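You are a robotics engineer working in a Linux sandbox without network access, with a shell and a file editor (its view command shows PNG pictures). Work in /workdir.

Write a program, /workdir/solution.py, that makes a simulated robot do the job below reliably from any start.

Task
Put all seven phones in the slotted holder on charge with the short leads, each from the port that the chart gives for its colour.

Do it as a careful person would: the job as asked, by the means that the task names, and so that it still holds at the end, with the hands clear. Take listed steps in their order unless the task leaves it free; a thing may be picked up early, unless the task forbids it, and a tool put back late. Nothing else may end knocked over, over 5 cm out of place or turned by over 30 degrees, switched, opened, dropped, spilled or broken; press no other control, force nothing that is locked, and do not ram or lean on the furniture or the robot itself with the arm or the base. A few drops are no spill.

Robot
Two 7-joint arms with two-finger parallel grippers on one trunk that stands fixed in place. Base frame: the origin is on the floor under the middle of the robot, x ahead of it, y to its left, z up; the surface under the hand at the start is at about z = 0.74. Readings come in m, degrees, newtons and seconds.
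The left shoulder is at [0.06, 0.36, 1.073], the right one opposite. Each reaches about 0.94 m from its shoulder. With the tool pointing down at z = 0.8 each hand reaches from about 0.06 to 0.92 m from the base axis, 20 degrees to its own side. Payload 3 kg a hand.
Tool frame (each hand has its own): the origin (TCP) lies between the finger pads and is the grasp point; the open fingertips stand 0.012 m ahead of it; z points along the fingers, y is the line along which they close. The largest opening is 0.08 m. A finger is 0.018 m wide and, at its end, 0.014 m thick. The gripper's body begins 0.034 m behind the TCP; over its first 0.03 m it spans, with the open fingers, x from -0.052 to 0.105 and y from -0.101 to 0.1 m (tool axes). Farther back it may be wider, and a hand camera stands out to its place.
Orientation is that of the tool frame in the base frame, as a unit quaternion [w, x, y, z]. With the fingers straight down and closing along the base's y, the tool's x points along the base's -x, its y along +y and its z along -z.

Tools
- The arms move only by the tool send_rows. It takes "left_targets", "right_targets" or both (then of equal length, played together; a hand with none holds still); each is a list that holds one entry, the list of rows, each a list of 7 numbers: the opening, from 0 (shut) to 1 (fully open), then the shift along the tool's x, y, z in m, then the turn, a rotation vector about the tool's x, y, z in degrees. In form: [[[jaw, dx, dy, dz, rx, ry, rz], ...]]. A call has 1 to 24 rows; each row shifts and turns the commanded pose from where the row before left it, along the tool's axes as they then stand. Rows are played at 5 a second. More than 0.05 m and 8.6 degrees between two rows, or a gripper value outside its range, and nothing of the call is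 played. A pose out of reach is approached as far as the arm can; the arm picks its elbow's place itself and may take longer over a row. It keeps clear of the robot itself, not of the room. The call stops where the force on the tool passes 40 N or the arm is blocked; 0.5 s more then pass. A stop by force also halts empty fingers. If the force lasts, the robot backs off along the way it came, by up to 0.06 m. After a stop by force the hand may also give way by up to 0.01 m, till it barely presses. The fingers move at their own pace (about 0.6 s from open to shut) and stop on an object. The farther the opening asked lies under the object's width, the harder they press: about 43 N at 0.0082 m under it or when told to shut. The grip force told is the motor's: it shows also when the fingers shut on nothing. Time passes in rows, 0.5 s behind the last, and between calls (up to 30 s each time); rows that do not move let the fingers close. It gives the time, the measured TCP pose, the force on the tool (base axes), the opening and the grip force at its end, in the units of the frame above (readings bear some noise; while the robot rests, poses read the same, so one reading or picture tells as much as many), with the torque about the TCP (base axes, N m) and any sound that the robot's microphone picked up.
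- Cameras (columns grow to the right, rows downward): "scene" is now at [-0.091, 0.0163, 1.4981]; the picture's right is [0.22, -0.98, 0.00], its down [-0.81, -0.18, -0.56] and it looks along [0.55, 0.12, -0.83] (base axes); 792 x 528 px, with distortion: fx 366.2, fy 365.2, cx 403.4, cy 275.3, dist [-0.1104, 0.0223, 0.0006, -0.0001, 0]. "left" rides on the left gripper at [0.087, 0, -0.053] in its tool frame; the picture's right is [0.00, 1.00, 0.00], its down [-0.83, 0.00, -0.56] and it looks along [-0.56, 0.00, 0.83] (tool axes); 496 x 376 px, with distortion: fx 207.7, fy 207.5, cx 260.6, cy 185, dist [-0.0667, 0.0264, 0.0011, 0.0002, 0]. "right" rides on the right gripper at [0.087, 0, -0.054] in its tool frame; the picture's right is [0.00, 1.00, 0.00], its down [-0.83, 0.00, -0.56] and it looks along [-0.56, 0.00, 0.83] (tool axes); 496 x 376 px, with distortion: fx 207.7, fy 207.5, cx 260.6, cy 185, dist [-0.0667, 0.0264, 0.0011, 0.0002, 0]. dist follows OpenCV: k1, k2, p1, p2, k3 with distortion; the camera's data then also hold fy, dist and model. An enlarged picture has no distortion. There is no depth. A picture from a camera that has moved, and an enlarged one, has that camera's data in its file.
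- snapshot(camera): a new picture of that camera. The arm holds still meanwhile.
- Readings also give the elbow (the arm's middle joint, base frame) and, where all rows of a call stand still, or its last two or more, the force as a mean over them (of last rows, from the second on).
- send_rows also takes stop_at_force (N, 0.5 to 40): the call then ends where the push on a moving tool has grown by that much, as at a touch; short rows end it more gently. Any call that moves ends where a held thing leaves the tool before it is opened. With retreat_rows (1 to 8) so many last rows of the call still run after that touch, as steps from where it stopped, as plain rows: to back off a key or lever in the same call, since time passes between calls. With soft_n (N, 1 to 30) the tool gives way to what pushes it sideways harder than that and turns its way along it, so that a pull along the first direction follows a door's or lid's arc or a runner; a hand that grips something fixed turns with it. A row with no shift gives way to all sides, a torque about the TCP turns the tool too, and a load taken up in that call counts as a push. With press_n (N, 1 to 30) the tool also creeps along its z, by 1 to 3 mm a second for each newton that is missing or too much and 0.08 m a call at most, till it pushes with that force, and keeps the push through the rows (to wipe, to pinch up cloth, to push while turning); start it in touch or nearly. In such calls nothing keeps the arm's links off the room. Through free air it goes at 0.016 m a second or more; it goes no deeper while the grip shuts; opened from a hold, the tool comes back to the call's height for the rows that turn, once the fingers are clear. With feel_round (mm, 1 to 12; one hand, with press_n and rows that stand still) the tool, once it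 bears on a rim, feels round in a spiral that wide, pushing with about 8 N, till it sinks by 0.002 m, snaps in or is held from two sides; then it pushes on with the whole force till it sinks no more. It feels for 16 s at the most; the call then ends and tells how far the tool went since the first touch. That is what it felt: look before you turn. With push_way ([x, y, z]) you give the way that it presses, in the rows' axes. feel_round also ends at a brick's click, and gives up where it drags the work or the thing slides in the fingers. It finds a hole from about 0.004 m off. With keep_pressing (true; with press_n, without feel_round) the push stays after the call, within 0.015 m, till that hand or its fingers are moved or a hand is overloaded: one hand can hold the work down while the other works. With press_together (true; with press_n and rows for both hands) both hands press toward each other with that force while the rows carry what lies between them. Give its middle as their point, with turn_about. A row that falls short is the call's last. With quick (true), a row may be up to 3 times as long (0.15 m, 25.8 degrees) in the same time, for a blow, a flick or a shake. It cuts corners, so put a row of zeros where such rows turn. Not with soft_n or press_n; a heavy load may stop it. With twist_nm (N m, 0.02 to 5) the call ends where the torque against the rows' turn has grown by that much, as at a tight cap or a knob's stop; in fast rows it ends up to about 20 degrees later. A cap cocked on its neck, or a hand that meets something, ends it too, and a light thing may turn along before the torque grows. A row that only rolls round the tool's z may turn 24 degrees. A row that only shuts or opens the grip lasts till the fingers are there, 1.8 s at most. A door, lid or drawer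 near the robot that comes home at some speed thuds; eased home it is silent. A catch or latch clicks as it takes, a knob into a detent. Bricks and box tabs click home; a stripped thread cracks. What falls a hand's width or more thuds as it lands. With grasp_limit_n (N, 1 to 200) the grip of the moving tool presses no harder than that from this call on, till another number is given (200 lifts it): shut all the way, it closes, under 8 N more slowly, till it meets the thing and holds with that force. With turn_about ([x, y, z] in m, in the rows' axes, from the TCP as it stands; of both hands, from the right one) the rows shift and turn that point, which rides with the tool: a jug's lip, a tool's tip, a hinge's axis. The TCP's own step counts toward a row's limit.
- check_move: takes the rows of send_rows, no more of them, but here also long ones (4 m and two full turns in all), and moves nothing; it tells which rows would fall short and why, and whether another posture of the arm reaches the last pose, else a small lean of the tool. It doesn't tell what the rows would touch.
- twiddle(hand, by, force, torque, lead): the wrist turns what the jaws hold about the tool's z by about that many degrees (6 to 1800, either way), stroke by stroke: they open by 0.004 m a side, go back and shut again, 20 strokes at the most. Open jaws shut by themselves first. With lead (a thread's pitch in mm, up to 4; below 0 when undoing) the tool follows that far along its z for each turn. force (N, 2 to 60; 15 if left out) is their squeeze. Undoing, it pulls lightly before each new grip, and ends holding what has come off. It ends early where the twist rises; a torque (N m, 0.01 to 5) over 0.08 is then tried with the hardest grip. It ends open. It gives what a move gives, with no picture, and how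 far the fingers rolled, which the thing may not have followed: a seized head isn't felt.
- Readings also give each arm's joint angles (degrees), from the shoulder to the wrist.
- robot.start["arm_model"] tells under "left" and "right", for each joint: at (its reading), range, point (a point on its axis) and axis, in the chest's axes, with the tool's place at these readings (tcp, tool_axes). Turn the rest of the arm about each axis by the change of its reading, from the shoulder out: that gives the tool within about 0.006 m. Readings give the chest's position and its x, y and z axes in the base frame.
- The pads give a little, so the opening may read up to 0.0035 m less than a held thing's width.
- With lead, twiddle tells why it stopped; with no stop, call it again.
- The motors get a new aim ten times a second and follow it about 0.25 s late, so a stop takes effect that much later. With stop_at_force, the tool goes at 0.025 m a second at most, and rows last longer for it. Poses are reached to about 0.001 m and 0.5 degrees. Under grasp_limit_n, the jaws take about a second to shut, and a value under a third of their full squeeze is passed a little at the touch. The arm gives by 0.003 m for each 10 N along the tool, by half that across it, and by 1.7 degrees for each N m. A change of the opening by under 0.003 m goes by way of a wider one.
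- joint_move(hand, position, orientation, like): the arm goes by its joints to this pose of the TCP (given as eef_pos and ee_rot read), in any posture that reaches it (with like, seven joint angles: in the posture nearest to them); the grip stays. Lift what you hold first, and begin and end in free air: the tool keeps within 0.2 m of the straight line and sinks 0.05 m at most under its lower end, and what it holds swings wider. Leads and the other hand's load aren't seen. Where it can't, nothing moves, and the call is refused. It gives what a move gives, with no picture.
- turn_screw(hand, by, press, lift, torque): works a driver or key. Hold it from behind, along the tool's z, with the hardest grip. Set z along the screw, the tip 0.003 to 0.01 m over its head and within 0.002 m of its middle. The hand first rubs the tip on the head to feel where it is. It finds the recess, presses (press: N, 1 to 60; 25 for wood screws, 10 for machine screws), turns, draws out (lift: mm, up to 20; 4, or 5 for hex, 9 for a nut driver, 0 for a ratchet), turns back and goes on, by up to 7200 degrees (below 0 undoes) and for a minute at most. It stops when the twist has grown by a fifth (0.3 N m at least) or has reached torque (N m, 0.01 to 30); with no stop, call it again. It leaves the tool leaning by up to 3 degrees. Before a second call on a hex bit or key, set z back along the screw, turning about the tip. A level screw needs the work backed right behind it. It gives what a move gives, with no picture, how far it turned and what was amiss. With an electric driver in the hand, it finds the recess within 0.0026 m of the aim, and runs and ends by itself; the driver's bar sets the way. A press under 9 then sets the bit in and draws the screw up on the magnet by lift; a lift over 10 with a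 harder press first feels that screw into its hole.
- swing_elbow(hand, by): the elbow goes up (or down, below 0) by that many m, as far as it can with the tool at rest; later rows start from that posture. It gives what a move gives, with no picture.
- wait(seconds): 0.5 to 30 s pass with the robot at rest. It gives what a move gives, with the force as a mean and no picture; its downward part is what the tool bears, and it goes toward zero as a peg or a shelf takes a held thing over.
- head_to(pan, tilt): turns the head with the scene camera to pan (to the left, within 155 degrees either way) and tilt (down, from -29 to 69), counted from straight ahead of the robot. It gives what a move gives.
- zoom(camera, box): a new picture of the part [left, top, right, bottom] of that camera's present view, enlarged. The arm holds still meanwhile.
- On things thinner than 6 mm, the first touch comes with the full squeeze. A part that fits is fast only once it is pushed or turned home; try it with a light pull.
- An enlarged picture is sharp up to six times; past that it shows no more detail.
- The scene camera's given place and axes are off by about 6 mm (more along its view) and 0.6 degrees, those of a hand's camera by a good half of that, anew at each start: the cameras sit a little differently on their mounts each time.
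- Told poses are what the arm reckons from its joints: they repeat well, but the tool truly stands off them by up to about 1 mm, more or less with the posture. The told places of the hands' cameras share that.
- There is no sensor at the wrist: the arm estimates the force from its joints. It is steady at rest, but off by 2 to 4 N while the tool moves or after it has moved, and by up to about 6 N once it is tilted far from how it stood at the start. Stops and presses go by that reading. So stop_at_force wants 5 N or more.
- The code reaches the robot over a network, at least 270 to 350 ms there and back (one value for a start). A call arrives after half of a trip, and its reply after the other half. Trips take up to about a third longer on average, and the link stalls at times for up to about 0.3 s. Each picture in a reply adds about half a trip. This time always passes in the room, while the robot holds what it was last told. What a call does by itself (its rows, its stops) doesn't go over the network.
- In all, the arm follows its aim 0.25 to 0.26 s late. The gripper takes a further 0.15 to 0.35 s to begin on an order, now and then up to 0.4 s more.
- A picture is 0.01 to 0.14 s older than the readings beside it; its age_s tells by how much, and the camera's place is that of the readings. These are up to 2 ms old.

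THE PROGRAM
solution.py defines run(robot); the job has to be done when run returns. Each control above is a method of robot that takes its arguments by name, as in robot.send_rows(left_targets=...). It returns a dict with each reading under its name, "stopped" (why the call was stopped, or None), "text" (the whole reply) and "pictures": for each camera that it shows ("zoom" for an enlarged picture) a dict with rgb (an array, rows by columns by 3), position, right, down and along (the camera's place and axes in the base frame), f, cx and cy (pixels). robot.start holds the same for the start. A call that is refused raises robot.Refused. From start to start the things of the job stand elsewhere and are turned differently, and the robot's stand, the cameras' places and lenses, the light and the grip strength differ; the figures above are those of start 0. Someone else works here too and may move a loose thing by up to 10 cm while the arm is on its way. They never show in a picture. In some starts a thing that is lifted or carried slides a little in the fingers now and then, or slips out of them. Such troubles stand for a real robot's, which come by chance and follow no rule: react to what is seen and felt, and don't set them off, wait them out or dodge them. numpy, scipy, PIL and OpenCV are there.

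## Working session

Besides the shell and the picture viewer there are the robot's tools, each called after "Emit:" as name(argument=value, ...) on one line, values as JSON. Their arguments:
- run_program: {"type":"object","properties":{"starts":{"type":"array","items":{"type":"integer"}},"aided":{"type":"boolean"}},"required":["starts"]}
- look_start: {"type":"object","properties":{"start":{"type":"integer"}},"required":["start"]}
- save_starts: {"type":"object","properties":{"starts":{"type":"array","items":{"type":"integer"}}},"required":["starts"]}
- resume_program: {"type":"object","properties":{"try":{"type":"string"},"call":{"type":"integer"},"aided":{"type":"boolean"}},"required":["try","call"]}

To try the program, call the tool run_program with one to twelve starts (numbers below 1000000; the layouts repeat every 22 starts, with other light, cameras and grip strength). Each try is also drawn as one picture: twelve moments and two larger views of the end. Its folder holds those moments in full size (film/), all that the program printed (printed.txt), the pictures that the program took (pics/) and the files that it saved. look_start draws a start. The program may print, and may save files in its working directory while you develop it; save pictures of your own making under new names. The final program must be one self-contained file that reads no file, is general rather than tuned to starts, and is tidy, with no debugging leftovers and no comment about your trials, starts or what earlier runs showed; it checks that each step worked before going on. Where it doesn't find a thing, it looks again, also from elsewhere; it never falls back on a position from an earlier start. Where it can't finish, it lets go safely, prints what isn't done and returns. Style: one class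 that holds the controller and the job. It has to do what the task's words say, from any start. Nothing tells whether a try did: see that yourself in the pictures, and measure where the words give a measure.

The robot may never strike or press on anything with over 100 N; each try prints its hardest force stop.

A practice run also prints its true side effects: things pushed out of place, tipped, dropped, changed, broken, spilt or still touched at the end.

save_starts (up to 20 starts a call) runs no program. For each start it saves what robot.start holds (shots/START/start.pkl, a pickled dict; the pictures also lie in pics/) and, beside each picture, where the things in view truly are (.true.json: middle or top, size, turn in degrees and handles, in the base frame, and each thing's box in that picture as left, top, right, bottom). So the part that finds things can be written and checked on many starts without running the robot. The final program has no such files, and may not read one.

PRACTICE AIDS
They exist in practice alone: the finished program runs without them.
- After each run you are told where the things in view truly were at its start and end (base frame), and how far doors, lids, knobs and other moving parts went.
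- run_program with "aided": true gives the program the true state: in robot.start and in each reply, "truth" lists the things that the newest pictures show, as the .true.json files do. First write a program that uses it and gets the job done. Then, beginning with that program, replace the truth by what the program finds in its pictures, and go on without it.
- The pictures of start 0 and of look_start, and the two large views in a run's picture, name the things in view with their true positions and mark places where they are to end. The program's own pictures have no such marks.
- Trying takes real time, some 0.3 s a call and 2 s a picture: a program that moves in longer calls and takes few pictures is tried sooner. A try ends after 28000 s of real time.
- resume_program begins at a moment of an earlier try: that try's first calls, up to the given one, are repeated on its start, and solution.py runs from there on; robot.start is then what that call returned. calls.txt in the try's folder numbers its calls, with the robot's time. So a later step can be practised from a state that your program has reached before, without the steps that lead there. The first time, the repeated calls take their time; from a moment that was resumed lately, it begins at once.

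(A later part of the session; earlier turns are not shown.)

```bash
cd /workdir; for s in 6 4 1 7; do echo == $s; grep -E 'INJECT|TROUBLE|shift holder|taken|rise|refused|blocked|stretched|pick|hang|cost' runs/025_start$s/log.txt | awk '{ if ($3=="hang" && $6>0.6 && $0 !~ /B$/) next; if ($3=="grip" && $5<25) next; print }' | cut -c1-150; done
```

```text
== 6
   50 #31 pick right slim [-226 -160 3.8] head -93 pitch 1 roll -1
   79 #41 INJECT whole 1.0 right
   84 #44 TROUBLE advance injected whole 1.0
   92 #53 pick left wide [-185 217 3.6] head 89 pitch -1 roll 2
  120 #63 INJECT whole 1.0 left
  124 #66 TROUBLE advance injected whole 1.0
  133 #75 pick right wide [-198 39 6.8] head 27 pitch -0 roll -90
  149 #78 TROUBLE advance the wide plug is not where it was seen
  160 #88 pick right wide [-198 39 6.8] head 27 pitch -1 roll 90
  177 #91 TROUBLE advance the wide plug is not where it was seen
  188 #101 pick right slim [-176 -26 3.1] head -35 pitch -0 roll -1
  224 #117   hang left wide 0.30 [67. 16.  9.] [-23.9  -8.2  39.7] tilt [45. 14.] twist 15 
  233 #121   hang left wide 0.42 [64. 32. 32.] [-38.4 -11.3  40. ] tilt [-27.  -1.] twist 2 
  247 #129   hang left wide 0.75 [84. 71. 76.] [ 5.6  4.1 -0.2] tilt [-8.  1.] twist 7 B
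  253 #133   hang left wide 0.76 [84. 74. 77.] [ 5.6  4.1 -0.1] tilt [-9.  1.] twist 7 B
  253 #133   shift holder [0.008, 10.0] cost 10
  276 #145   taken 0.0069 lean 49 True
  294 #156   grip cost 27 True room 0.037 strain 0.60
  303 #159   taken 0.0059 lean 49 True
  381 #206 pick left wide [-174 165 3.7] head 88 pitch -1 roll 2
  431 #228   taken 0.0059 lean 49 True
  448 #239   shift holder [0.008, 20.0] cost 10
  473 #251   taken 0.0069 lean 49 True
  525 #279 INJECT wide2 left
  529 #282 TROUBLE advance injected wide2
  587 #315   grip cost 68 True room -0.099 strain 0.35
  587 #315   shift holder [0.03, 70.0] cost 26
  605 #324   shift holder [0.018, 0.0] cost 19
  630 #336   taken 0.0069 lean 44 True
== 4
   58 #33 pick right slim [-222 -186 3.2] head -88 pitch -2 roll 0
   86 #43 INJECT whole 0.6 right
   90 #46 TROUBLE advance injected whole 0.6
  100 #55 pick left slim [-0 -212 2.9] head -10 pitch -2 roll 0
  132 #66 INJECT whole 1.0 left
  136 #69 TROUBLE advance injected whole 1.0
  145 #78 pick left wide [-186 217 3.6] head 89 pitch -1 roll -2
  186 #95   hang right slim 0.49 [57. 45. 61.] [-7.  -9.2 -3.6] tilt [ 2. -3.] twist 4 
  210 #106   taken 0.0055 lean 49 True
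  237 #120   taken 0.0073 lean 49 True
  304 #158 pick left wide [-160 173 3.6] head 89 pitch -1 roll -1
  364 #181   taken 0.0 lean 55 True
  364 #181 TROUBLE advance the slim plug is not in the fingers (0.0 m)
  396 #200   taken 0.0059 lean 49 True
  423 #214   taken 0.0073 lean 49 True
  427 #215 INJECT slim1 right
  431 #218 TROUBLE advance injected slim1
  452 #233   grip cost 28 True room 0.007 strain 0.46
  461 #236   taken 0.0055 lean 31 True
== 1
   50 #33 pick right slim [-233 -221 3.3] head -95 pitch 0 roll -0
   80 #43 INJECT whole 0.6 right
   84 #46 TROUBLE advance injected whole 0.6
   92 #55 pick left slim [-24 -265 6.1] head -38 pitch 0 roll -37
  119 #63   blocked [-0.1  0.3  6.7]
  139 #74 INJECT whole 1.0 left
  144 #77 TROUBLE advance injected whole 1.0
  152 #86 pick right slim [-193 -255 3.3] head -95 pitch 1 roll 0
  206 #110   taken 0.007 lean 49 True
  232 #124   taken 0.0055 lean 49 True
  299 #166 pick left wide [-161 218 4.0] head 96 pitch -0 roll -1
  352 #189   taken 0.0055 lean 50 True
  377 #203   taken 0.007 lean 49 True
  424 #227 INJECT wide2 left
  428 #230 TROUBLE advance injected wide2
  496 #270   grip cost 55 True room 0.010 strain 2.00
  496 #270   shift holder [0.015, 30.0] cost 33
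  512 #279   grip cost 31 True room 0.004 strain 0.42
  521 #282   taken 0.007 lean 40 True
== 7
   55 #34 pick right slim [-236 -220 3.6] head -94 pitch 1 roll -0
   86 #45 INJECT whole 1.0 right
   90 #48 TROUBLE advance injected whole 1.0
  105 #61 pick right wide [-110 -60 6.5] head 17 pitch -0 roll 89
  132 #67 TROUBLE advance the wide plug is not where it was seen
  147 #78 pick left wide [-186 216 3.9] head 89 pitch -2 roll -0
  178 #90 INJECT whole 0.6 left
  182 #93 TROUBLE advance injected whole 0.6
  190 #102 pick right slim [-189 -92 3.1] head -85 pitch -0 roll -0
  250 #130   taken 0.007 lean 50 True
  275 #144   taken 0.0059 lean 49 True
  350 #191 pick right slim [-160 -240 2.9] head -88 pitch -1 roll 0
  384 #207   hang left wide 0.33 [ 0. 55. 44.] [-43.8 -32.8 -46.7] tilt [-8.  2.] twist 24 
  393 #211   hang left wide 0.39 [13. 31. 73.] [ 34.3 -66.7  41.5] tilt [ -1. -86.] twist 67 
  406 #219   hang left wide 0.79 [96. 82. 61.] [ 6.8 -2.3 -1. ] tilt [ 1. -1.] twist 1 B
  412 #223   hang left wide 0.79 [95. 82. 68.] [ 6.8 -2.3 -1. ] tilt [ 1. -1.] twist 2 B
  421 #226   taken 0.007 lean 49 True
  438 #237   grip cost 26 True room 0.045 strain 0.76
  446 #240   taken 0.0058 lean 49 True
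  492 #266 INJECT wide2 left
  496 #269 TROUBLE advance injected wide2
  563 #309   grip cost 64 False room -0.013 strain 0.29
  563 #309   shift holder [0.064, 30.0] cost 54
  580 #318   grip cost 51 False room 0.027 strain 0.40
  592 #321   taken 0.0074 lean 78 False
  601 #324   stretched [49. 78.] 0.372 [[0.0, -5.4, 0.6], [0.0, 4.1, -0.7]] None
  619 #337   grip cost 63 False room 0.006 strain 0.35
  619 #337   shift holder [0.076, 110.0] cost 24
  648 #350   taken 0.007 lean 49 True
```

```bash
cd /workdir; ls; wc -l src/*.py; cat mk.sh; ls runs | tail -20
```

```text
__pycache__
at.py
ba0.pkl
base.py
base2.py
cal.pkl
dev.py
dev_data.py
dv.py
e1.py
ed.py
exp1.py
geo.py
hv.py
insp.pkl
keep_019.py
keep_022.py
keep_024.py
kin.py
kv.py
lg.py
main.py
mk.sh
mont.py
p1.py
p2.py
p3.py
p4.py
p5.py
p6.py
p7.py
p8.py
pics
pk.py
runs
shots
solution.py
src
src_old1
src_old2
src_old3
start0
sv.py
t1.py
t10.py
t11.py
t12.py
t13.py
t14.py
t15.py
t16.py
t17.py
t18.py
t19.py
t2.py
t20.py
t21.py
t22.py
t23.py
t24.py
t25.py
t26.py
t27.py
t28.py
t28k.py
t29.py
t3.py
t30.py
t31.py
t31p.py
t32.py
t33.py
t34.py
t35.py
t36.py
t37.py
t38.py
t39.py
t4.py
t40.py
t41.py
t42.py
t43.py
t44.py
t45.py
t46.py
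t47.py
t48.py
t49.py
t5.py
t50.py
t6.py
t7.py
t8.py
t9.py
test_fault.py
test_kink.py
test_pick.py
tile.py
viz
wide.pkl
  214 src/a_head.py
  365 src/b_plug.py
  287 src/c_robot.py
  214 src/d_station.py
  640 src/e_leads.py
    4 src/z_run.py
 1724 total
#!/bin/bash
cd /workdir; cat src/*.py > main.py; cat main.py $@ > solution.py; python3 -m py_compile solution.py && wc -l solution.py
023_start19
023_start2
023_start4
023_start6
023_start7
023_start8
024_start0
024_start1
024_start10
024_start13
024_start15
024_start2
024_start4
024_start6
024_start7
024_start8
025_start1
025_start4
025_start6
025_start7
```

```bash
cd /workdir; cat src/a_head.py src/b_plug.py
```

```text
"""Puts the seven phones on charge, lead by lead.

The plugs lie flat but go in upright. So one hand lifts a lead by one end, the
other takes the plug that hangs below, and then they change roles. Both plugs
are then held by their flats from behind and are pushed home one after the other.
Lengths are in metres, angles in degrees, poses are 4 x 4 matrices.
A plug's frame lies at its shoulder: z to the tip, x across its width.
The station's frame lies at the middle port: x to the phones, y to port 1.
"""
import functools
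import itertools

import cv2
import numpy as np
from scipy.optimize import least_squares, linear_sum_assignment
from scipy.spatial.transform import Rotation

X, Y, Z = np.eye(3)
HANDS = ("left", "right")
SIDE = {"left": 1, "right": -1}
OTHER = {"left": "right", "right": "left"}
DOWN = np.diag([-1.0, 1.0, -1.0])
FULL_OPENING = 0.08
FINGER_TIP = 0.012
FINGER_HALF = 0.009
FINGER_THICK = 0.014
LEAN = 49
GRIP_FRONT = -0.0102
TABLE_HEIGHT = 0.74
POSTURES = np.array([[15, 10, 5, 130, 0, 50, 20], [40, 10, -12, 130, 12, 50, 20], [-10, 10, 22, 130, -12, 50, 20],
                     [65, 10, -30, 130, 25, 50, 20], [-45, 75, 77, 128, -132, 70, 97], [-20, 65, 70, 115, -115, 65, 85],
                     [115, -70, -105, 140, -135, 60, 90]])

MOST_TROUBLES = 30

COUNT = 7
PITCH = 0.038
SOCKET_ROW = np.array([0.066, 0.0, 0.0782])
MAT_LEVEL = -0.0616
STATION_BOXES = np.array([((-0.033, 0.021), (-0.141, 0.141), (-0.07, 0.0)),
                          ((-0.017, 0.007), (-0.162, 0.162), (-0.07, MAT_LEVEL + 0.006)),
                          ((-0.01, 0.01), (-0.12, 0.12), (-0.07, 0.06)),
                          ((0.02, 0.115), (-0.145, 0.145), (-0.07, -0.005)),
                          ((0.031, 0.103), (-0.124, 0.124), (-0.07, SOCKET_ROW[2]))])
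PORT_HALF = (0.0062, 0.0025)
SOCKET_HALF = (0.0043, 0.0015)
SLOT_HALF = {"wide": PORT_HALF, "slim": SOCKET_HALF}
PLUGS = {
    "wide": {"width": 0.016, "thick": 0.008, "length": 0.022, "shell": (0.012, 0.0045, 0.009)},
    "slim": {"width": 0.012, "thick": 0.0065, "length": 0.020, "shell": (0.0084, 0.0026, 0.0065)},
}
OTHER_END = {"wide": "slim", "slim": "wide"}
RELIEF = 0.007
PLAN_HEIGHT = 0.003
CABLE_RADIUS = 0.002
COLOURS = {
    "red": (190, 45, 40), "orange": (225, 120, 35), "yellow": (225, 195, 45),
    "green": (55, 145, 70), "purple": (110, 60, 170), "white": (225, 225, 220),
    "black": (40, 40, 42),
}


def pose(position=(0, 0, 0), axes=np.eye(3)):
    matrix = np.eye(4)
    matrix[:3, :3], matrix[:3, 3] = axes, position
    return matrix


def inverse(matrix):
    return pose(-matrix[:3, :3].T @ matrix[:3, 3], matrix[:3, :3].T)


def unit(vector):
    return np.asarray(vector, float) / np.linalg.norm(vector)


def turn(axis, degrees):
    return Rotation.from_rotvec(unit(axis) * np.radians(degrees)).as_matrix()


def axes_of(z, y):
    """Right-handed axes with the given z, and y as near to the given one as can be."""
    z = unit(z)
    y = unit(y - z * np.dot(y, z))
    return np.stack([np.cross(y, z), y, z], axis=1)


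def shifted(matrix, shift):
    return pose(shift) @ matrix


def nudge(change):
    """The pose of a shift and a rotation vector (radians), given as six numbers."""
    return pose(change[:3], cv2.Rodrigues(np.asarray(change[3:], float))[0])


def carry(matrix, points):
    return np.asarray(points, float) @ matrix[:3, :3].T + matrix[:3, 3]


def rotation_between(a, b):
    return Rotation.from_matrix(a[:3, :3].T @ b[:3, :3]).as_rotvec()


def gap(a, b):
    """Distance and angle between two poses."""
    return np.linalg.norm(a[:3, 3] - b[:3, 3]), np.degrees(np.linalg.norm(rotation_between(a, b)))


def between(a, b, share):
    axes = a[:3, :3] @ cv2.Rodrigues(rotation_between(a, b) * share)[0]
    return pose(a[:3, 3] + (b[:3, 3] - a[:3, 3]) * share, axes)


def steps_between(a, b, step, swing):
    distance, angle = gap(a, b)
    return max(1, int(np.ceil(max(distance / step, angle / swing))))


def routes(a, b):
    """Ways for a hand between two poses: straight, upright in between, and the long way round."""
    (ax, ay), (bx, by) = a[:2, 1], b[:2, 1]
    swing = np.degrees(np.arctan2(ax * by - ay * bx, ax * bx + ay * by))
    if gap(a, b)[1] < 170:
        yield [b]
    for total in (swing, swing - np.copysign(360, swing)):
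        yield [pose(between(a, b, share)[:3, 3], turn(Z, total * share) @ axes_of(-Z, a[:3, 1]))
               for share in (1 / 3, 2 / 3)] + [b]


def camera_pose(picture):
    return pose(picture["position"], axes_of(picture["along"], np.asarray(picture["down"])))


def project(view, points):
    local = carry(inverse(view["pose"]), points)
    return local[..., :2] / np.maximum(local[..., 2:], 1e-3) * view["f"] + view["centre"]


def rays(view, pixels):
    flat = (np.asarray(pixels, float) - view["centre"]) / view["f"]
    return np.concatenate([flat, np.ones_like(flat[..., :1])], axis=-1) @ view["pose"][:3, :3].T


def sample(image, pixels, outside=None):
    """The image's values at a grid of pixel positions."""
    pixels = np.asarray(pixels, np.float32)
    border = cv2.BORDER_REPLICATE if outside is None else cv2.BORDER_CONSTANT
    return cv2.remap(image, pixels[..., 0], pixels[..., 1], cv2.INTER_LINEAR,
                     borderMode=border, borderValue=outside or 0)


def in_picture(view, pixels, margin=0):
    size = np.array(view["rgb"].shape[1::-1])
    return ((pixels >= margin) & (pixels <= size - 1 - margin)).all(axis=-1)


def disc(radius):
    size = 2 * int(round(radius)) + 1
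    return cv2.getStructuringElement(cv2.MORPH_ELLIPSE, (size, size))


def box_corners(half_x, half_y, low, high):
    return np.array(list(itertools.product((-half_x, half_x), (-half_y, half_y), (low, high))))


def grid(plane, xs, ys):
    """Points of a plane: rows along its x, columns along its y."""
    xs, ys = np.meshgrid(xs, ys, indexing="ij")
    return carry(plane, np.stack([xs, ys, np.zeros_like(xs)], axis=-1))


def span(half, step):
    count = int(round(half / step))
    return np.arange(-count, count + 1) * step


def peak(scores):
    """Row and column of the highest score, to a fraction of a cell."""
    row, column = np.unravel_index(scores.argmax(), scores.shape)

    def fraction(line, at):
        if not 0 < at < len(line) - 1:
            return at
        before, top, after = line[at - 1:at + 2]
        return at + 0.5 * (before - after) / min(before - 2 * top + after, -1e-9)
    return np.array([fraction(scores[:, column], row), fraction(scores[row], column)])


def slot_match(patch, half, step, rim):
    """How well a dark slot with a lighter rim fits at each cell of a rectified patch."""
    inside = [np.clip((size - abs(span(size + rim, step))) / (2 * step) + 0.5, 0, 1) for size in half]
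    template = (1 - np.outer(*inside)).astype(np.float32)
    margins = [(size // 2, size // 2) for size in template.shape]
    return cv2.matchTemplate(np.pad(patch, margins, "edge"), template, cv2.TM_CCOEFF_NORMED)


def colour_costs(colours):
    """Unlikeness of RGB samples to each named colour, whatever the brightness."""
    def features(rgb):
        rgb = np.log(np.asarray(rgb, float) + 12)
        level = rgb.mean(axis=-1, keepdims=True)
        return np.concatenate([rgb - level, 0.6 * level], axis=-1)
    seen, known = features(colours), features(list(COLOURS.values()))
    seen = seen - seen.mean(axis=0) + known.mean(axis=0)
    return np.linalg.norm(seen[:, None] - known[None], axis=2)


def name_colours(colours):
    """One name each for seven RGB samples, and the worst unlikeness."""
    costs = colour_costs(colours)
    rows, columns = linear_sum_assignment(costs)
    return [list(COLOURS)[column] for column in columns], costs[rows, columns].max()


def balanced(rgb):
    """A picture, smoothed and scaled so that its white things read 1 in all channels."""
    rgb = cv2.GaussianBlur(rgb.astype(np.float32), (0, 0), 0.6)
    least = rgb.min(axis=2)
    low, high = np.percentile(least, [98, 99.5])
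    return rgb / np.maximum(np.median(rgb[(least >= low) & (least <= high)], axis=0), 1)


def whiteness(rgb):
    """About 1 on a lit plug or cable, about 0 on anything dark or coloured."""
    rgb = balanced(rgb)
    return np.clip(1.7 * rgb.min(axis=2) - 0.7 * rgb.max(axis=2), 0.04, 1.1)


def greyness(rgb):
    """About 1 on a plug or cable, lit or in shade, about 0 on the mat and on anything coloured."""
    rgb = cv2.GaussianBlur(balanced(rgb), (0, 0), 0.6) + 0.01
    return np.clip((0.5 - abs(np.log(rgb[..., 0] / rgb[..., 2]))) / 0.35, 0.04, 1)


def tones(rgb):
    return np.log(cv2.GaussianBlur(rgb.astype(np.float32), (0, 0), 1) + 20)


def novelty(view, earlier):
    """About 1 on grey things that an earlier view from the same place does not show, about 0 elsewhere."""
    pixels = np.indices(view["rgb"].shape[1::-1]).T
    before = sample(earlier["rgb"], project(earlier, earlier["pose"][:3, 3] + rays(view, pixels)))
    change = tones(view["rgb"]) - tones(before)
    rgb = cv2.GaussianBlur(balanced(view["rgb"]), (0, 0), 1) + 0.03
    red, green, blue = np.log(rgb).transpose(2, 0, 1)
    cues = (np.linalg.norm(change - np.median(change, axis=(0, 1)), axis=2) / 0.15, rgb.mean(axis=2) / 0.12 - 1,
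            (0.5 - abs(red - blue - 0.05)) / 0.3, (0.2 - abs(2 * green - red - blue)) / 0.12)
    return np.clip(cues, 0.04, 1).prod(axis=0)


@functools.cache
def plug_parts(kind):
    """Corner points of a plug's convex parts: body, strain relief, shell, start of the cable."""
    size, rounding = PLUGS[kind], 0.0012
    ball = np.array([unit(way) for way in itertools.product((-1, 0, 1), repeat=3) if any(way)])
    core = box_corners(size["width"] / 2 - rounding, size["thick"] / 2 - rounding,
                       rounding - size["length"], -rounding)
    angles = np.radians(np.arange(0, 360, 30))
    ring = np.stack([np.cos(angles), np.sin(angles), 0 * angles], axis=1)
    rear, end = -Z * size["length"], -Z * (size["length"] + RELIEF)
    return ((core[:, None] + ball * rounding).reshape(-1, 3),
            np.vstack([ring * 0.003 + rear, ring * 0.0024 + end]),
            box_corners(size["shell"][0] / 2, size["shell"][1] / 2, 0, size["shell"][2]),
            np.vstack([ring * CABLE_RADIUS + end, ring * CABLE_RADIUS + end - Z * 0.01]))


def hull_of(view, points):
    """The points that make the outline of a convex thing in a view, and their pixels."""
    pixels = project(view, points)
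    order = cv2.convexHull(pixels.astype(np.float32), returnPoints=False)[:, 0]
    return points[order], pixels[order]


def outward(pixels):
    sides = np.roll(pixels, -1, axis=0) - pixels
    lengths = np.maximum(np.hypot(*sides.T), 1e-9)
    return sides[:, ::-1] * [1, -1] / lengths[:, None], lengths


def plug_outline(view, plug, kind):
    """Points on the outline of a plug's white parts, with their outward ways in the picture."""
    scale = view["f"] / np.linalg.norm(plug[:3, 3] - view["pose"][:3, 3])
    hulls = [hull_of(view, carry(plug, part)) for part in plug_parts(kind)]
    covers = hulls + [hull_of(view, cover) for cover in view.get("covers", [])]
    outline = []
    for index, (points, pixels) in enumerate(hulls[:3 if "shade" in view else 2]):
        normals, lengths = outward(pixels)
        ends = np.cumsum(lengths)
        places = np.arange(0, ends[-1], 0.0009 * scale)
        side = np.searchsorted(ends, places, "right")
        back = ((ends[side] - places) / lengths[side])[:, None]
        spots = points[side] * back + np.roll(points, -1, axis=0)[side] * (1 - back)
        seen = project(view, spots)
        free = in_picture(view, seen, 3)
        for _, cover in covers[:index] + covers[index + 1:]:
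            free &= ((seen[:, None] - cover) * outward(cover)[0]).sum(axis=2).max(axis=1) > 0.0004 * scale
        outline.append((spots[free], normals[side][free]))
    return np.vstack([part[0] for part in outline]), np.vstack([part[1] for part in outline]), scale


def edge_drops(view, pixels, across):
    """How much the picture changes at these pixels as it does at a plug's edge, going out along a way.

    A view's "white" map says where a plug may be. Its "shade" map, grey or in colour, shows edges before light things.
    """
    inner, outer = (np.sqrt(sample(view["white"], pixels + way)) for way in (-across, across))
    if "shade" not in view:
        return inner - outer
    change = sample(view["shade"], pixels + across) - sample(view["shade"], pixels - across)
    if view["shade"].ndim == 3:
        return 1.5 * inner * np.linalg.norm(change, axis=-1)
    return np.maximum(0.6 * (inner - outer), inner * outer * abs(change))


def outline_edges(view, plug, kind, reach):
    """For each outline point: how far out the nearest white-to-dark edge lies (m), and its strength."""
    points, normals, scale = plug_outline(view, plug, kind)
    if not len(points):
        return points, normals, np.zeros(0), np.zeros(0), scale
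    step = max(0.00012, 0.5 / scale)
    offsets, across = span(reach, step), normals[:, None] * scale
    drops = edge_drops(view, project(view, points)[:, None] + across * offsets[:, None], across * 2 * step)
    drops = cv2.blur(drops, (3, 1))
    best = (drops * (1 - 0.6 * (offsets / (reach + step)) ** 2)).argmax(axis=1)
    return points, normals, offsets[best], np.clip(drops[np.arange(len(best)), best] / 0.3, 0, 1), scale


def fit_plug(views, plug, kind, freedom, slack=0.0001):
    """Fits a plug's pose to its outline in the views; gives it and the share of the outline that is there.

    freedom says how far the guess may be off: along its own axes (m) and about them (degrees).
    slack says how far each view may be off by itself (m, at the plug).
    """
    def moved():
        return [dict(view, centre=view["centre"] + slip * view["f"] / gap(plug, view["pose"])[0])
                for view, slip in zip(views, change[6:].reshape(-1, 2))]

    centre = pose(-Z * PLUGS[kind]["length"] / 2)
    guess, change = plug @ centre, np.zeros(6 + 2 * len(views))
    stiffness = np.diag((0.002 / np.r_[freedom[:3], np.radians(freedom[3:]), [slack] * 2 * len(views)]) ** 2)
    for reach in (0.003, 0.002, 0.0015, 0.001, 0.0007, 0.0007):
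        normal, pull = stiffness.copy(), -stiffness @ change
        for view, own in zip(moved(), np.eye(len(views))):
            points, ways, offsets, strengths, scale = outline_edges(view, plug, kind, reach)
            sight = points - view["pose"][:3, 3]
            depth = sight @ view["pose"][:3, 2]
            across = ways @ view["pose"][:3, :2].T
            across = across - np.outer((across * sight).sum(axis=1) / depth, view["pose"][:3, 2])
            across = (across * (view["f"] / scale / depth)[:, None]) @ guess[:3, :3]
            levers = carry(inverse(guess), points) - change[:3]
            slopes = np.hstack([across, np.cross(levers, across), np.kron(own, ways)])
            weights = strengths ** 2 / (1 + (2 * offsets / reach) ** 2)
            normal += slopes.T @ (slopes * weights[:, None])
            pull += slopes.T @ (offsets * weights)
        change = change + np.linalg.solve(normal, pull)
        plug = guess @ nudge(change[:6]) @ inverse(centre)
    trust = np.exp(-(change[6:].reshape(-1, 2) ** 2).sum(axis=1) / 0.004 ** 2)
    fit_plug.last = ([outline_share(view, plug, kind) for view in moved()], change[6:] * 1000, moved()) if slack > 0.001 else 0  # DBG
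    return plug, float(np.mean(trust * [outline_share(view, plug, kind) for view in moved()]))


def outline_share(view, plug, kind):
    """How well a plug shows in a view, 0 to 1: its sides, its two ends, and nothing white ahead of it."""
    points, ways, offsets, strengths, scale = outline_edges(view, plug, kind, 0.0015)
    if len(offsets) < 15:
        return 0.0
    size = PLUGS[kind]
    there = strengths * np.exp(-0.5 * (offsets / (0.0004 + 0.7 / scale)) ** 2)
    along = carry(inverse(plug), points)[:, 2]
    weights = np.where((along > -0.001) | (along < 0.001 - size["length"]), 1.6, 1.0)
    ahead = carry(plug, [[[x, 0, size["shell"][2] + z] for x in (-0.002, 0, 0.002) for z in (0.004, 0.006)]])
    blocked = np.mean(sample(view["white"], project(view, ahead), 0) > 0.4)
    inside = project(view, points[along > -size["length"]]) - ways[along > -size["length"]] * 0.0011 * scale
    filled = np.mean(sample(view["white"], inside[None], 0) > 0.25) if len(inside) else 0
    return float(np.average(there, weights=weights) * (1 - 0.2 * blocked) * min(1, filled / 0.9))


def lying(kind, middle, heading, roll=0.0):
    """The pose of a plug that rests with its middle over this point of a level surface."""
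    size = PLUGS[kind]
    axes = turn(Z, heading) @ axes_of(X, Z) @ turn(Z, roll)
    height = (abs(axes[2, 0]) * size["width"] + abs(axes[2, 1]) * size["thick"]) / 2
    return pose(middle + Z * height + axes[:, 2] * size["length"] / 2, axes)


def middle_of(plug, kind):
    return carry(plug, -Z * PLUGS[kind]["length"] / 2)


def plug_template(sight, plug, kind, step):
    """Weights that score how well a plug near the origin fits the x-y plane, seen along this line of sight."""
    count = 2 * int(0.03 / step) + 1
    masks = []
    for part in plug_parts(kind):
        points = carry(plug, part)
        flat = points[:, :2] - np.outer(points[:, 2], sight[:2] / sight[2])
        corners = cv2.convexHull(np.round((flat[:, ::-1] / step + count // 2) * 16).astype(np.int32))
        masks.append(cv2.fillConvexPoly(np.zeros((count, count), np.uint8), corners, 1, shift=4))
    body, relief, shell, cable = masks
    inside = cv2.erode(body, disc(1)) + 1.5 * (relief | cable) * (1 - body) + 0.4 * shell * (1 - body)
    whole = body | relief | shell | cable
    ring = cv2.dilate(body | relief | shell, disc(0.0025 / step)) * (1 - whole)
    ring = ring * (1 + 1.5 * cv2.dilate(shell, disc(0.003 / step)))
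    return (inside / inside.sum() - ring / ring.sum()).astype(np.float32)


def find_plugs(view, plane, xs, ys, kinds):
    """The plugs resting on a part of a level plane, as (share of outline seen, kind, pose)."""
    step = xs[1] - xs[0]
    pixels = project(view, grid(shifted(plane, Z * PLAN_HEIGHT), xs, ys))
    plan = np.clip((sample(view["white"], pixels, 0) - 0.28) / 0.2, 0, 1)
    sight = carry(inverse(plane), view["pose"][:3, 3]) - [xs.mean(), ys.mean(), 0]
    guesses = []
    for kind in kinds:
        options = list(itertools.product(range(0, 360, 12), (0, 45, 90, 135)))
        templates = (plug_template(sight, lying(kind, -Z * PLAN_HEIGHT, *option), kind, step) for option in options)
        scores = np.array([cv2.filter2D(plan, -1, template, borderType=cv2.BORDER_CONSTANT) for template in templates])
        best = scores.max(axis=0)
        for row, column in np.argwhere((best == cv2.dilate(best, disc(0.004 / step))) & (best > 0.52)):
            near = scores[:, max(row - 2, 0):row + 3, max(column - 2, 0):column + 3].max(axis=(1, 2))
            for roll, choice in enumerate(near.reshape(-1, 4).argmax(axis=0)):
                if near[4 * choice + roll] > best[row, column] - 0.15:
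                    middle = np.array([xs[row], ys[column], 0])
                    guesses.append((kind, plane @ lying(kind, middle, *options[4 * choice + roll])))
    fitted = []
    for kind, guess in guesses:
        plug, share = fit_plug([view], guess, kind, (0.004, 0.002, 0.004, 8, 10, 20))
        fitted.append((share, kind, plug))
    for _, kind, plug in distinct(found for found in fitted if 0.5 < found[0] < 0.85):
        plug, share = fit_plug([view], plug @ pose(-Z * PLUGS[kind]["length"], turn(Y, 180)), kind,
                               (0.004, 0.002, 0.004, 8, 10, 20))
        fitted.append((share, kind, plug))
    return distinct(found for found in fitted if found[0] > 0.45)


def distinct(plugs, lead=0.2):
    """The sightings, best first, without those that lie on a better like one or on one better by the lead."""
    kept = []
    for found in sorted(plugs, key=lambda found: -found[0]):
        share, kind, plug = found[:3]
        rivals = [other for other in kept
                  if other[0] > share + lead or other[1] == kind and other[2][:3, 2] @ plug[:3, 2] > 0.5]
        if all(np.linalg.norm(middle_of(plug, kind) - middle_of(other[2], other[1])) > 0.013 for other in rivals):
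            kept.append(found)
    return kept


def area_scores(view, plane, sides, plugs, kind):
    """For plugs at a plane's origin: how well they cover grey, with none round them, when shifted on the plane."""
    plan = sample(view["white"], project(view, grid(plane, sides, sides)), 0)
    for plug in plugs:
        yield cv2.filter2D(plan, -1, plug_template(Z, inverse(plane) @ plug, kind, sides[1] - sides[0]))


def edge_scores(view, plane, sides, plugs, kind):
    """For plugs at a plane's origin: how well their outlines lie on edges, when shifted on the plane."""
    shifts = project(view, grid(plane, sides, sides)).reshape(-1, 2) - project(view, plane[:3, 3])
    for plug in plugs:
        points, normals, scale = plug_outline(view, plug, kind)
        pixels = project(view, np.vstack([points[::2], plane[:3, 3]]))[:, None] + shifts
        drops = edge_drops(view, pixels, np.vstack([normals[::2], [0, 0]])[:, None] * scale * 0.0006)
        yield np.clip(drops, -0.2, 0.3).mean(axis=0).reshape(len(sides), -1)


def search_plug(views, plugs, shifts, kind, scorer, freedom):
    """The best fit to a plug, from those of the poses and of a grid of shifts that score highest."""
    middle, cell = middle_of(plugs[0], kind), np.linalg.norm(shifts[0, 1] - shifts[0, 0])
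    sides, scores = span(1.05 * np.linalg.norm(shifts[0, 0]), 0.001), 0
    for view in views:
        sight = view["pose"][:3, 3] - middle
        plane = pose(middle, axes_of(sight, Z))
        local = shifts @ plane[:3, :3]
        places = (local[..., 1::-1] / (1 - local[..., 2:] / np.linalg.norm(sight)) - sides[0]) / 0.001
        scores += np.array([sample(score, places) for score in scorer(view, plane, sides, plugs, kind)])
    shifts, scores, fits = shifts.reshape(-1, 3), scores.reshape(len(plugs), -1), []
    for _ in range(6):
        option, place = np.unravel_index(scores.argmax(), scores.shape)
        slack = 0.0012 if len(views) > 1 else 0.0003
        fits.append(fit_plug(views, shifted(plugs[option], shifts[place]), kind, freedom, slack))
        scores[:, np.linalg.norm(shifts - shifts[place], axis=1) < 2.1 * cell] = -9
    return max(fits, key=lambda fit: fit[1])


def turned(plug, kind, turns):
    """A plug's pose, turned about its middle: about its z, then its x, then its y."""
    pivot = pose(-Z * PLUGS[kind]["length"] / 2)
    return [plug @ pivot @ pose(axes=turn(Z, yaw) @ turn(X, tip) @ turn(Y, lean)) @ inverse(pivot)
            for yaw, tip, lean in turns]


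def tilted(point, kind, spacing, rolls):
    """Poses of a plug with its middle at a point: tip down, and tilted every way until it is level."""
    return [pose(point, turn(Z, way) @ turn(X, tilt) @ DOWN @ turn(Z, roll)) @ pose(Z * PLUGS[kind]["length"] / 2)
            for tilt in range(0, 91, spacing) for roll in range(0, 180, 180 // rolls)
            for way in np.linspace(0, 360, 1 + int(360 / spacing * np.sin(np.radians(tilt))), endpoint=False)]


def find_hanging(views, point, kind):
    """The plug that hangs with its middle near a point: its pose and the share of its outline seen.

    If none hangs straight there, the search takes in more room and all the ways that a kink may turn it.
    """
    def search(plugs, scorer, reach, cell, play=10):
        shifts = np.stack(np.meshgrid(*[span(reach, cell)] * 3), axis=-1).reshape(len(span(reach, cell)), -1, 3)
        plug, share = search_plug(views, plugs, shifts, kind, scorer, (0.006,) * 3 + (play, play, 25))
        return plug, share * all(in_picture(view, project(view, middle_of(plug, kind))) for view in views)

    def refined(*fits):
        plug = max(fits, key=lambda fit: fit[1])[0]
        turns = itertools.product(range(0, 180, 18), (-11, 0, 11), (-11, 0, 11))
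        return [*fits, search(turned(plug, kind, turns), edge_scores, 0.007, 0.001)]

    tilts = ((0, 0), (18, 0), (-18, 0), (0, 20), (0, -20), (0, 42), (0, -42))
    turns = [(yaw, *tilt) for yaw in range(0, 180, 30) for tilt in tilts]
    straight = pose(point - Z * PLUGS[kind]["length"] / 2, DOWN)
    fits = refined(search(turned(straight, kind, turns), area_scores, 0.046, 0.002))
    if max(share for _, share in fits) < 0.58:
        rough = search(tilted(point + Z * 0.025, kind, 30, 3), area_scores, 0.063, 0.003, 15)
        fits += refined(rough, search(tilted(middle_of(rough[0], kind), kind, 22, 4), area_scores, 0.014, 0.002, 15))
    return max(fits, key=lambda fit: fit[1])


def find_held(view, guess, kind):
    """A plug that may have slid between the pads that hold its flats: its pose and the share seen."""
    shifts = grid(pose(axes=guess[:3, :3] @ turn(X, 90)), span(0.009, 0.001), span(0.009, 0.001))
    plugs = turned(guess, kind, [(0, 0, lean) for lean in range(-36, 37, 6)])
    return search_plug([view], plugs, shifts, kind, edge_scores, (0.008, 0.0001, 0.008, 1, 30, 1))


def rear_grip(lean=LEAN):
    """Tool pose in a plug's frame for a grip on its flats from behind, the hand leaning to its -x side."""
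    axes = axes_of(turn(Y, lean) @ Z, -Y)
    corner = GRIP_FRONT - FINGER_HALF * np.sin(np.radians(lean))
    return pose(Z * corner - axes[:, 2] * FINGER_TIP, axes)


def grip_lean(plug):
    """The angle between the fingers and a plug that sits like this in the tool's frame."""
    return np.degrees(np.arctan2(plug[0, 2], plug[2, 2]))


def fit_to_insert(plug):
    """Whether a plug that sits like this in the tool's frame can be pushed into a slot."""
    corner = carry(inverse(plug), [FINGER_HALF, 0, FINGER_TIP])
    return LEAN - 24 < grip_lean(plug) < LEAN + 16 and corner[2] < -0.003


def hand_boxes(opening):
    """The hand as boxes in the tool frame: middles and half sizes."""
    boxes = [((-0.026, 0.026), (-0.101, 0.101), (-0.11, -0.034)),
             ((-0.052, 0.0), (-0.026, 0.026), (-0.11, -0.046)),
             ((0.07, 0.105), (-0.017, 0.017), (-0.085, -0.044)),
             ((0.03, 0.09), (-0.01, 0.01), (-0.13, -0.07)),
             ((-0.048, 0.048), (-0.048, 0.048), (-0.26, -0.11))]
    for side in (-1, 1):
        boxes += [((-FINGER_HALF, FINGER_HALF), (side * opening / 2, side * (opening / 2 + thick)), reach)
                  for thick, reach in ((FINGER_THICK, (-0.008, FINGER_TIP)), (0.026, (-0.034, -0.008)))]
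    boxes = np.array(boxes)
    return boxes.mean(axis=2), abs(np.diff(boxes, axis=2)[..., 0]) / 2


@functools.cache
def hand_points(opening):
    """Points along the edges of the hand's boxes."""
    points = []
    for middle, half in zip(*hand_boxes(opening)):
        for axis in range(3):
            lines = [np.linspace(-size, size, int(size / 0.005) + 2 if index == axis else 2)
                     for index, size in enumerate(half)]
            points += [middle + point for point in itertools.product(*lines)]
    return np.array(points)


def box_distance(points, middles, halves):
    """The least distance from the points to the boxes; below 0 inside one."""
    out = abs(points[:, None] - middles) - halves
    return (np.linalg.norm(np.maximum(out, 0), axis=2) + np.minimum(out.max(axis=2), 0)).min()
```

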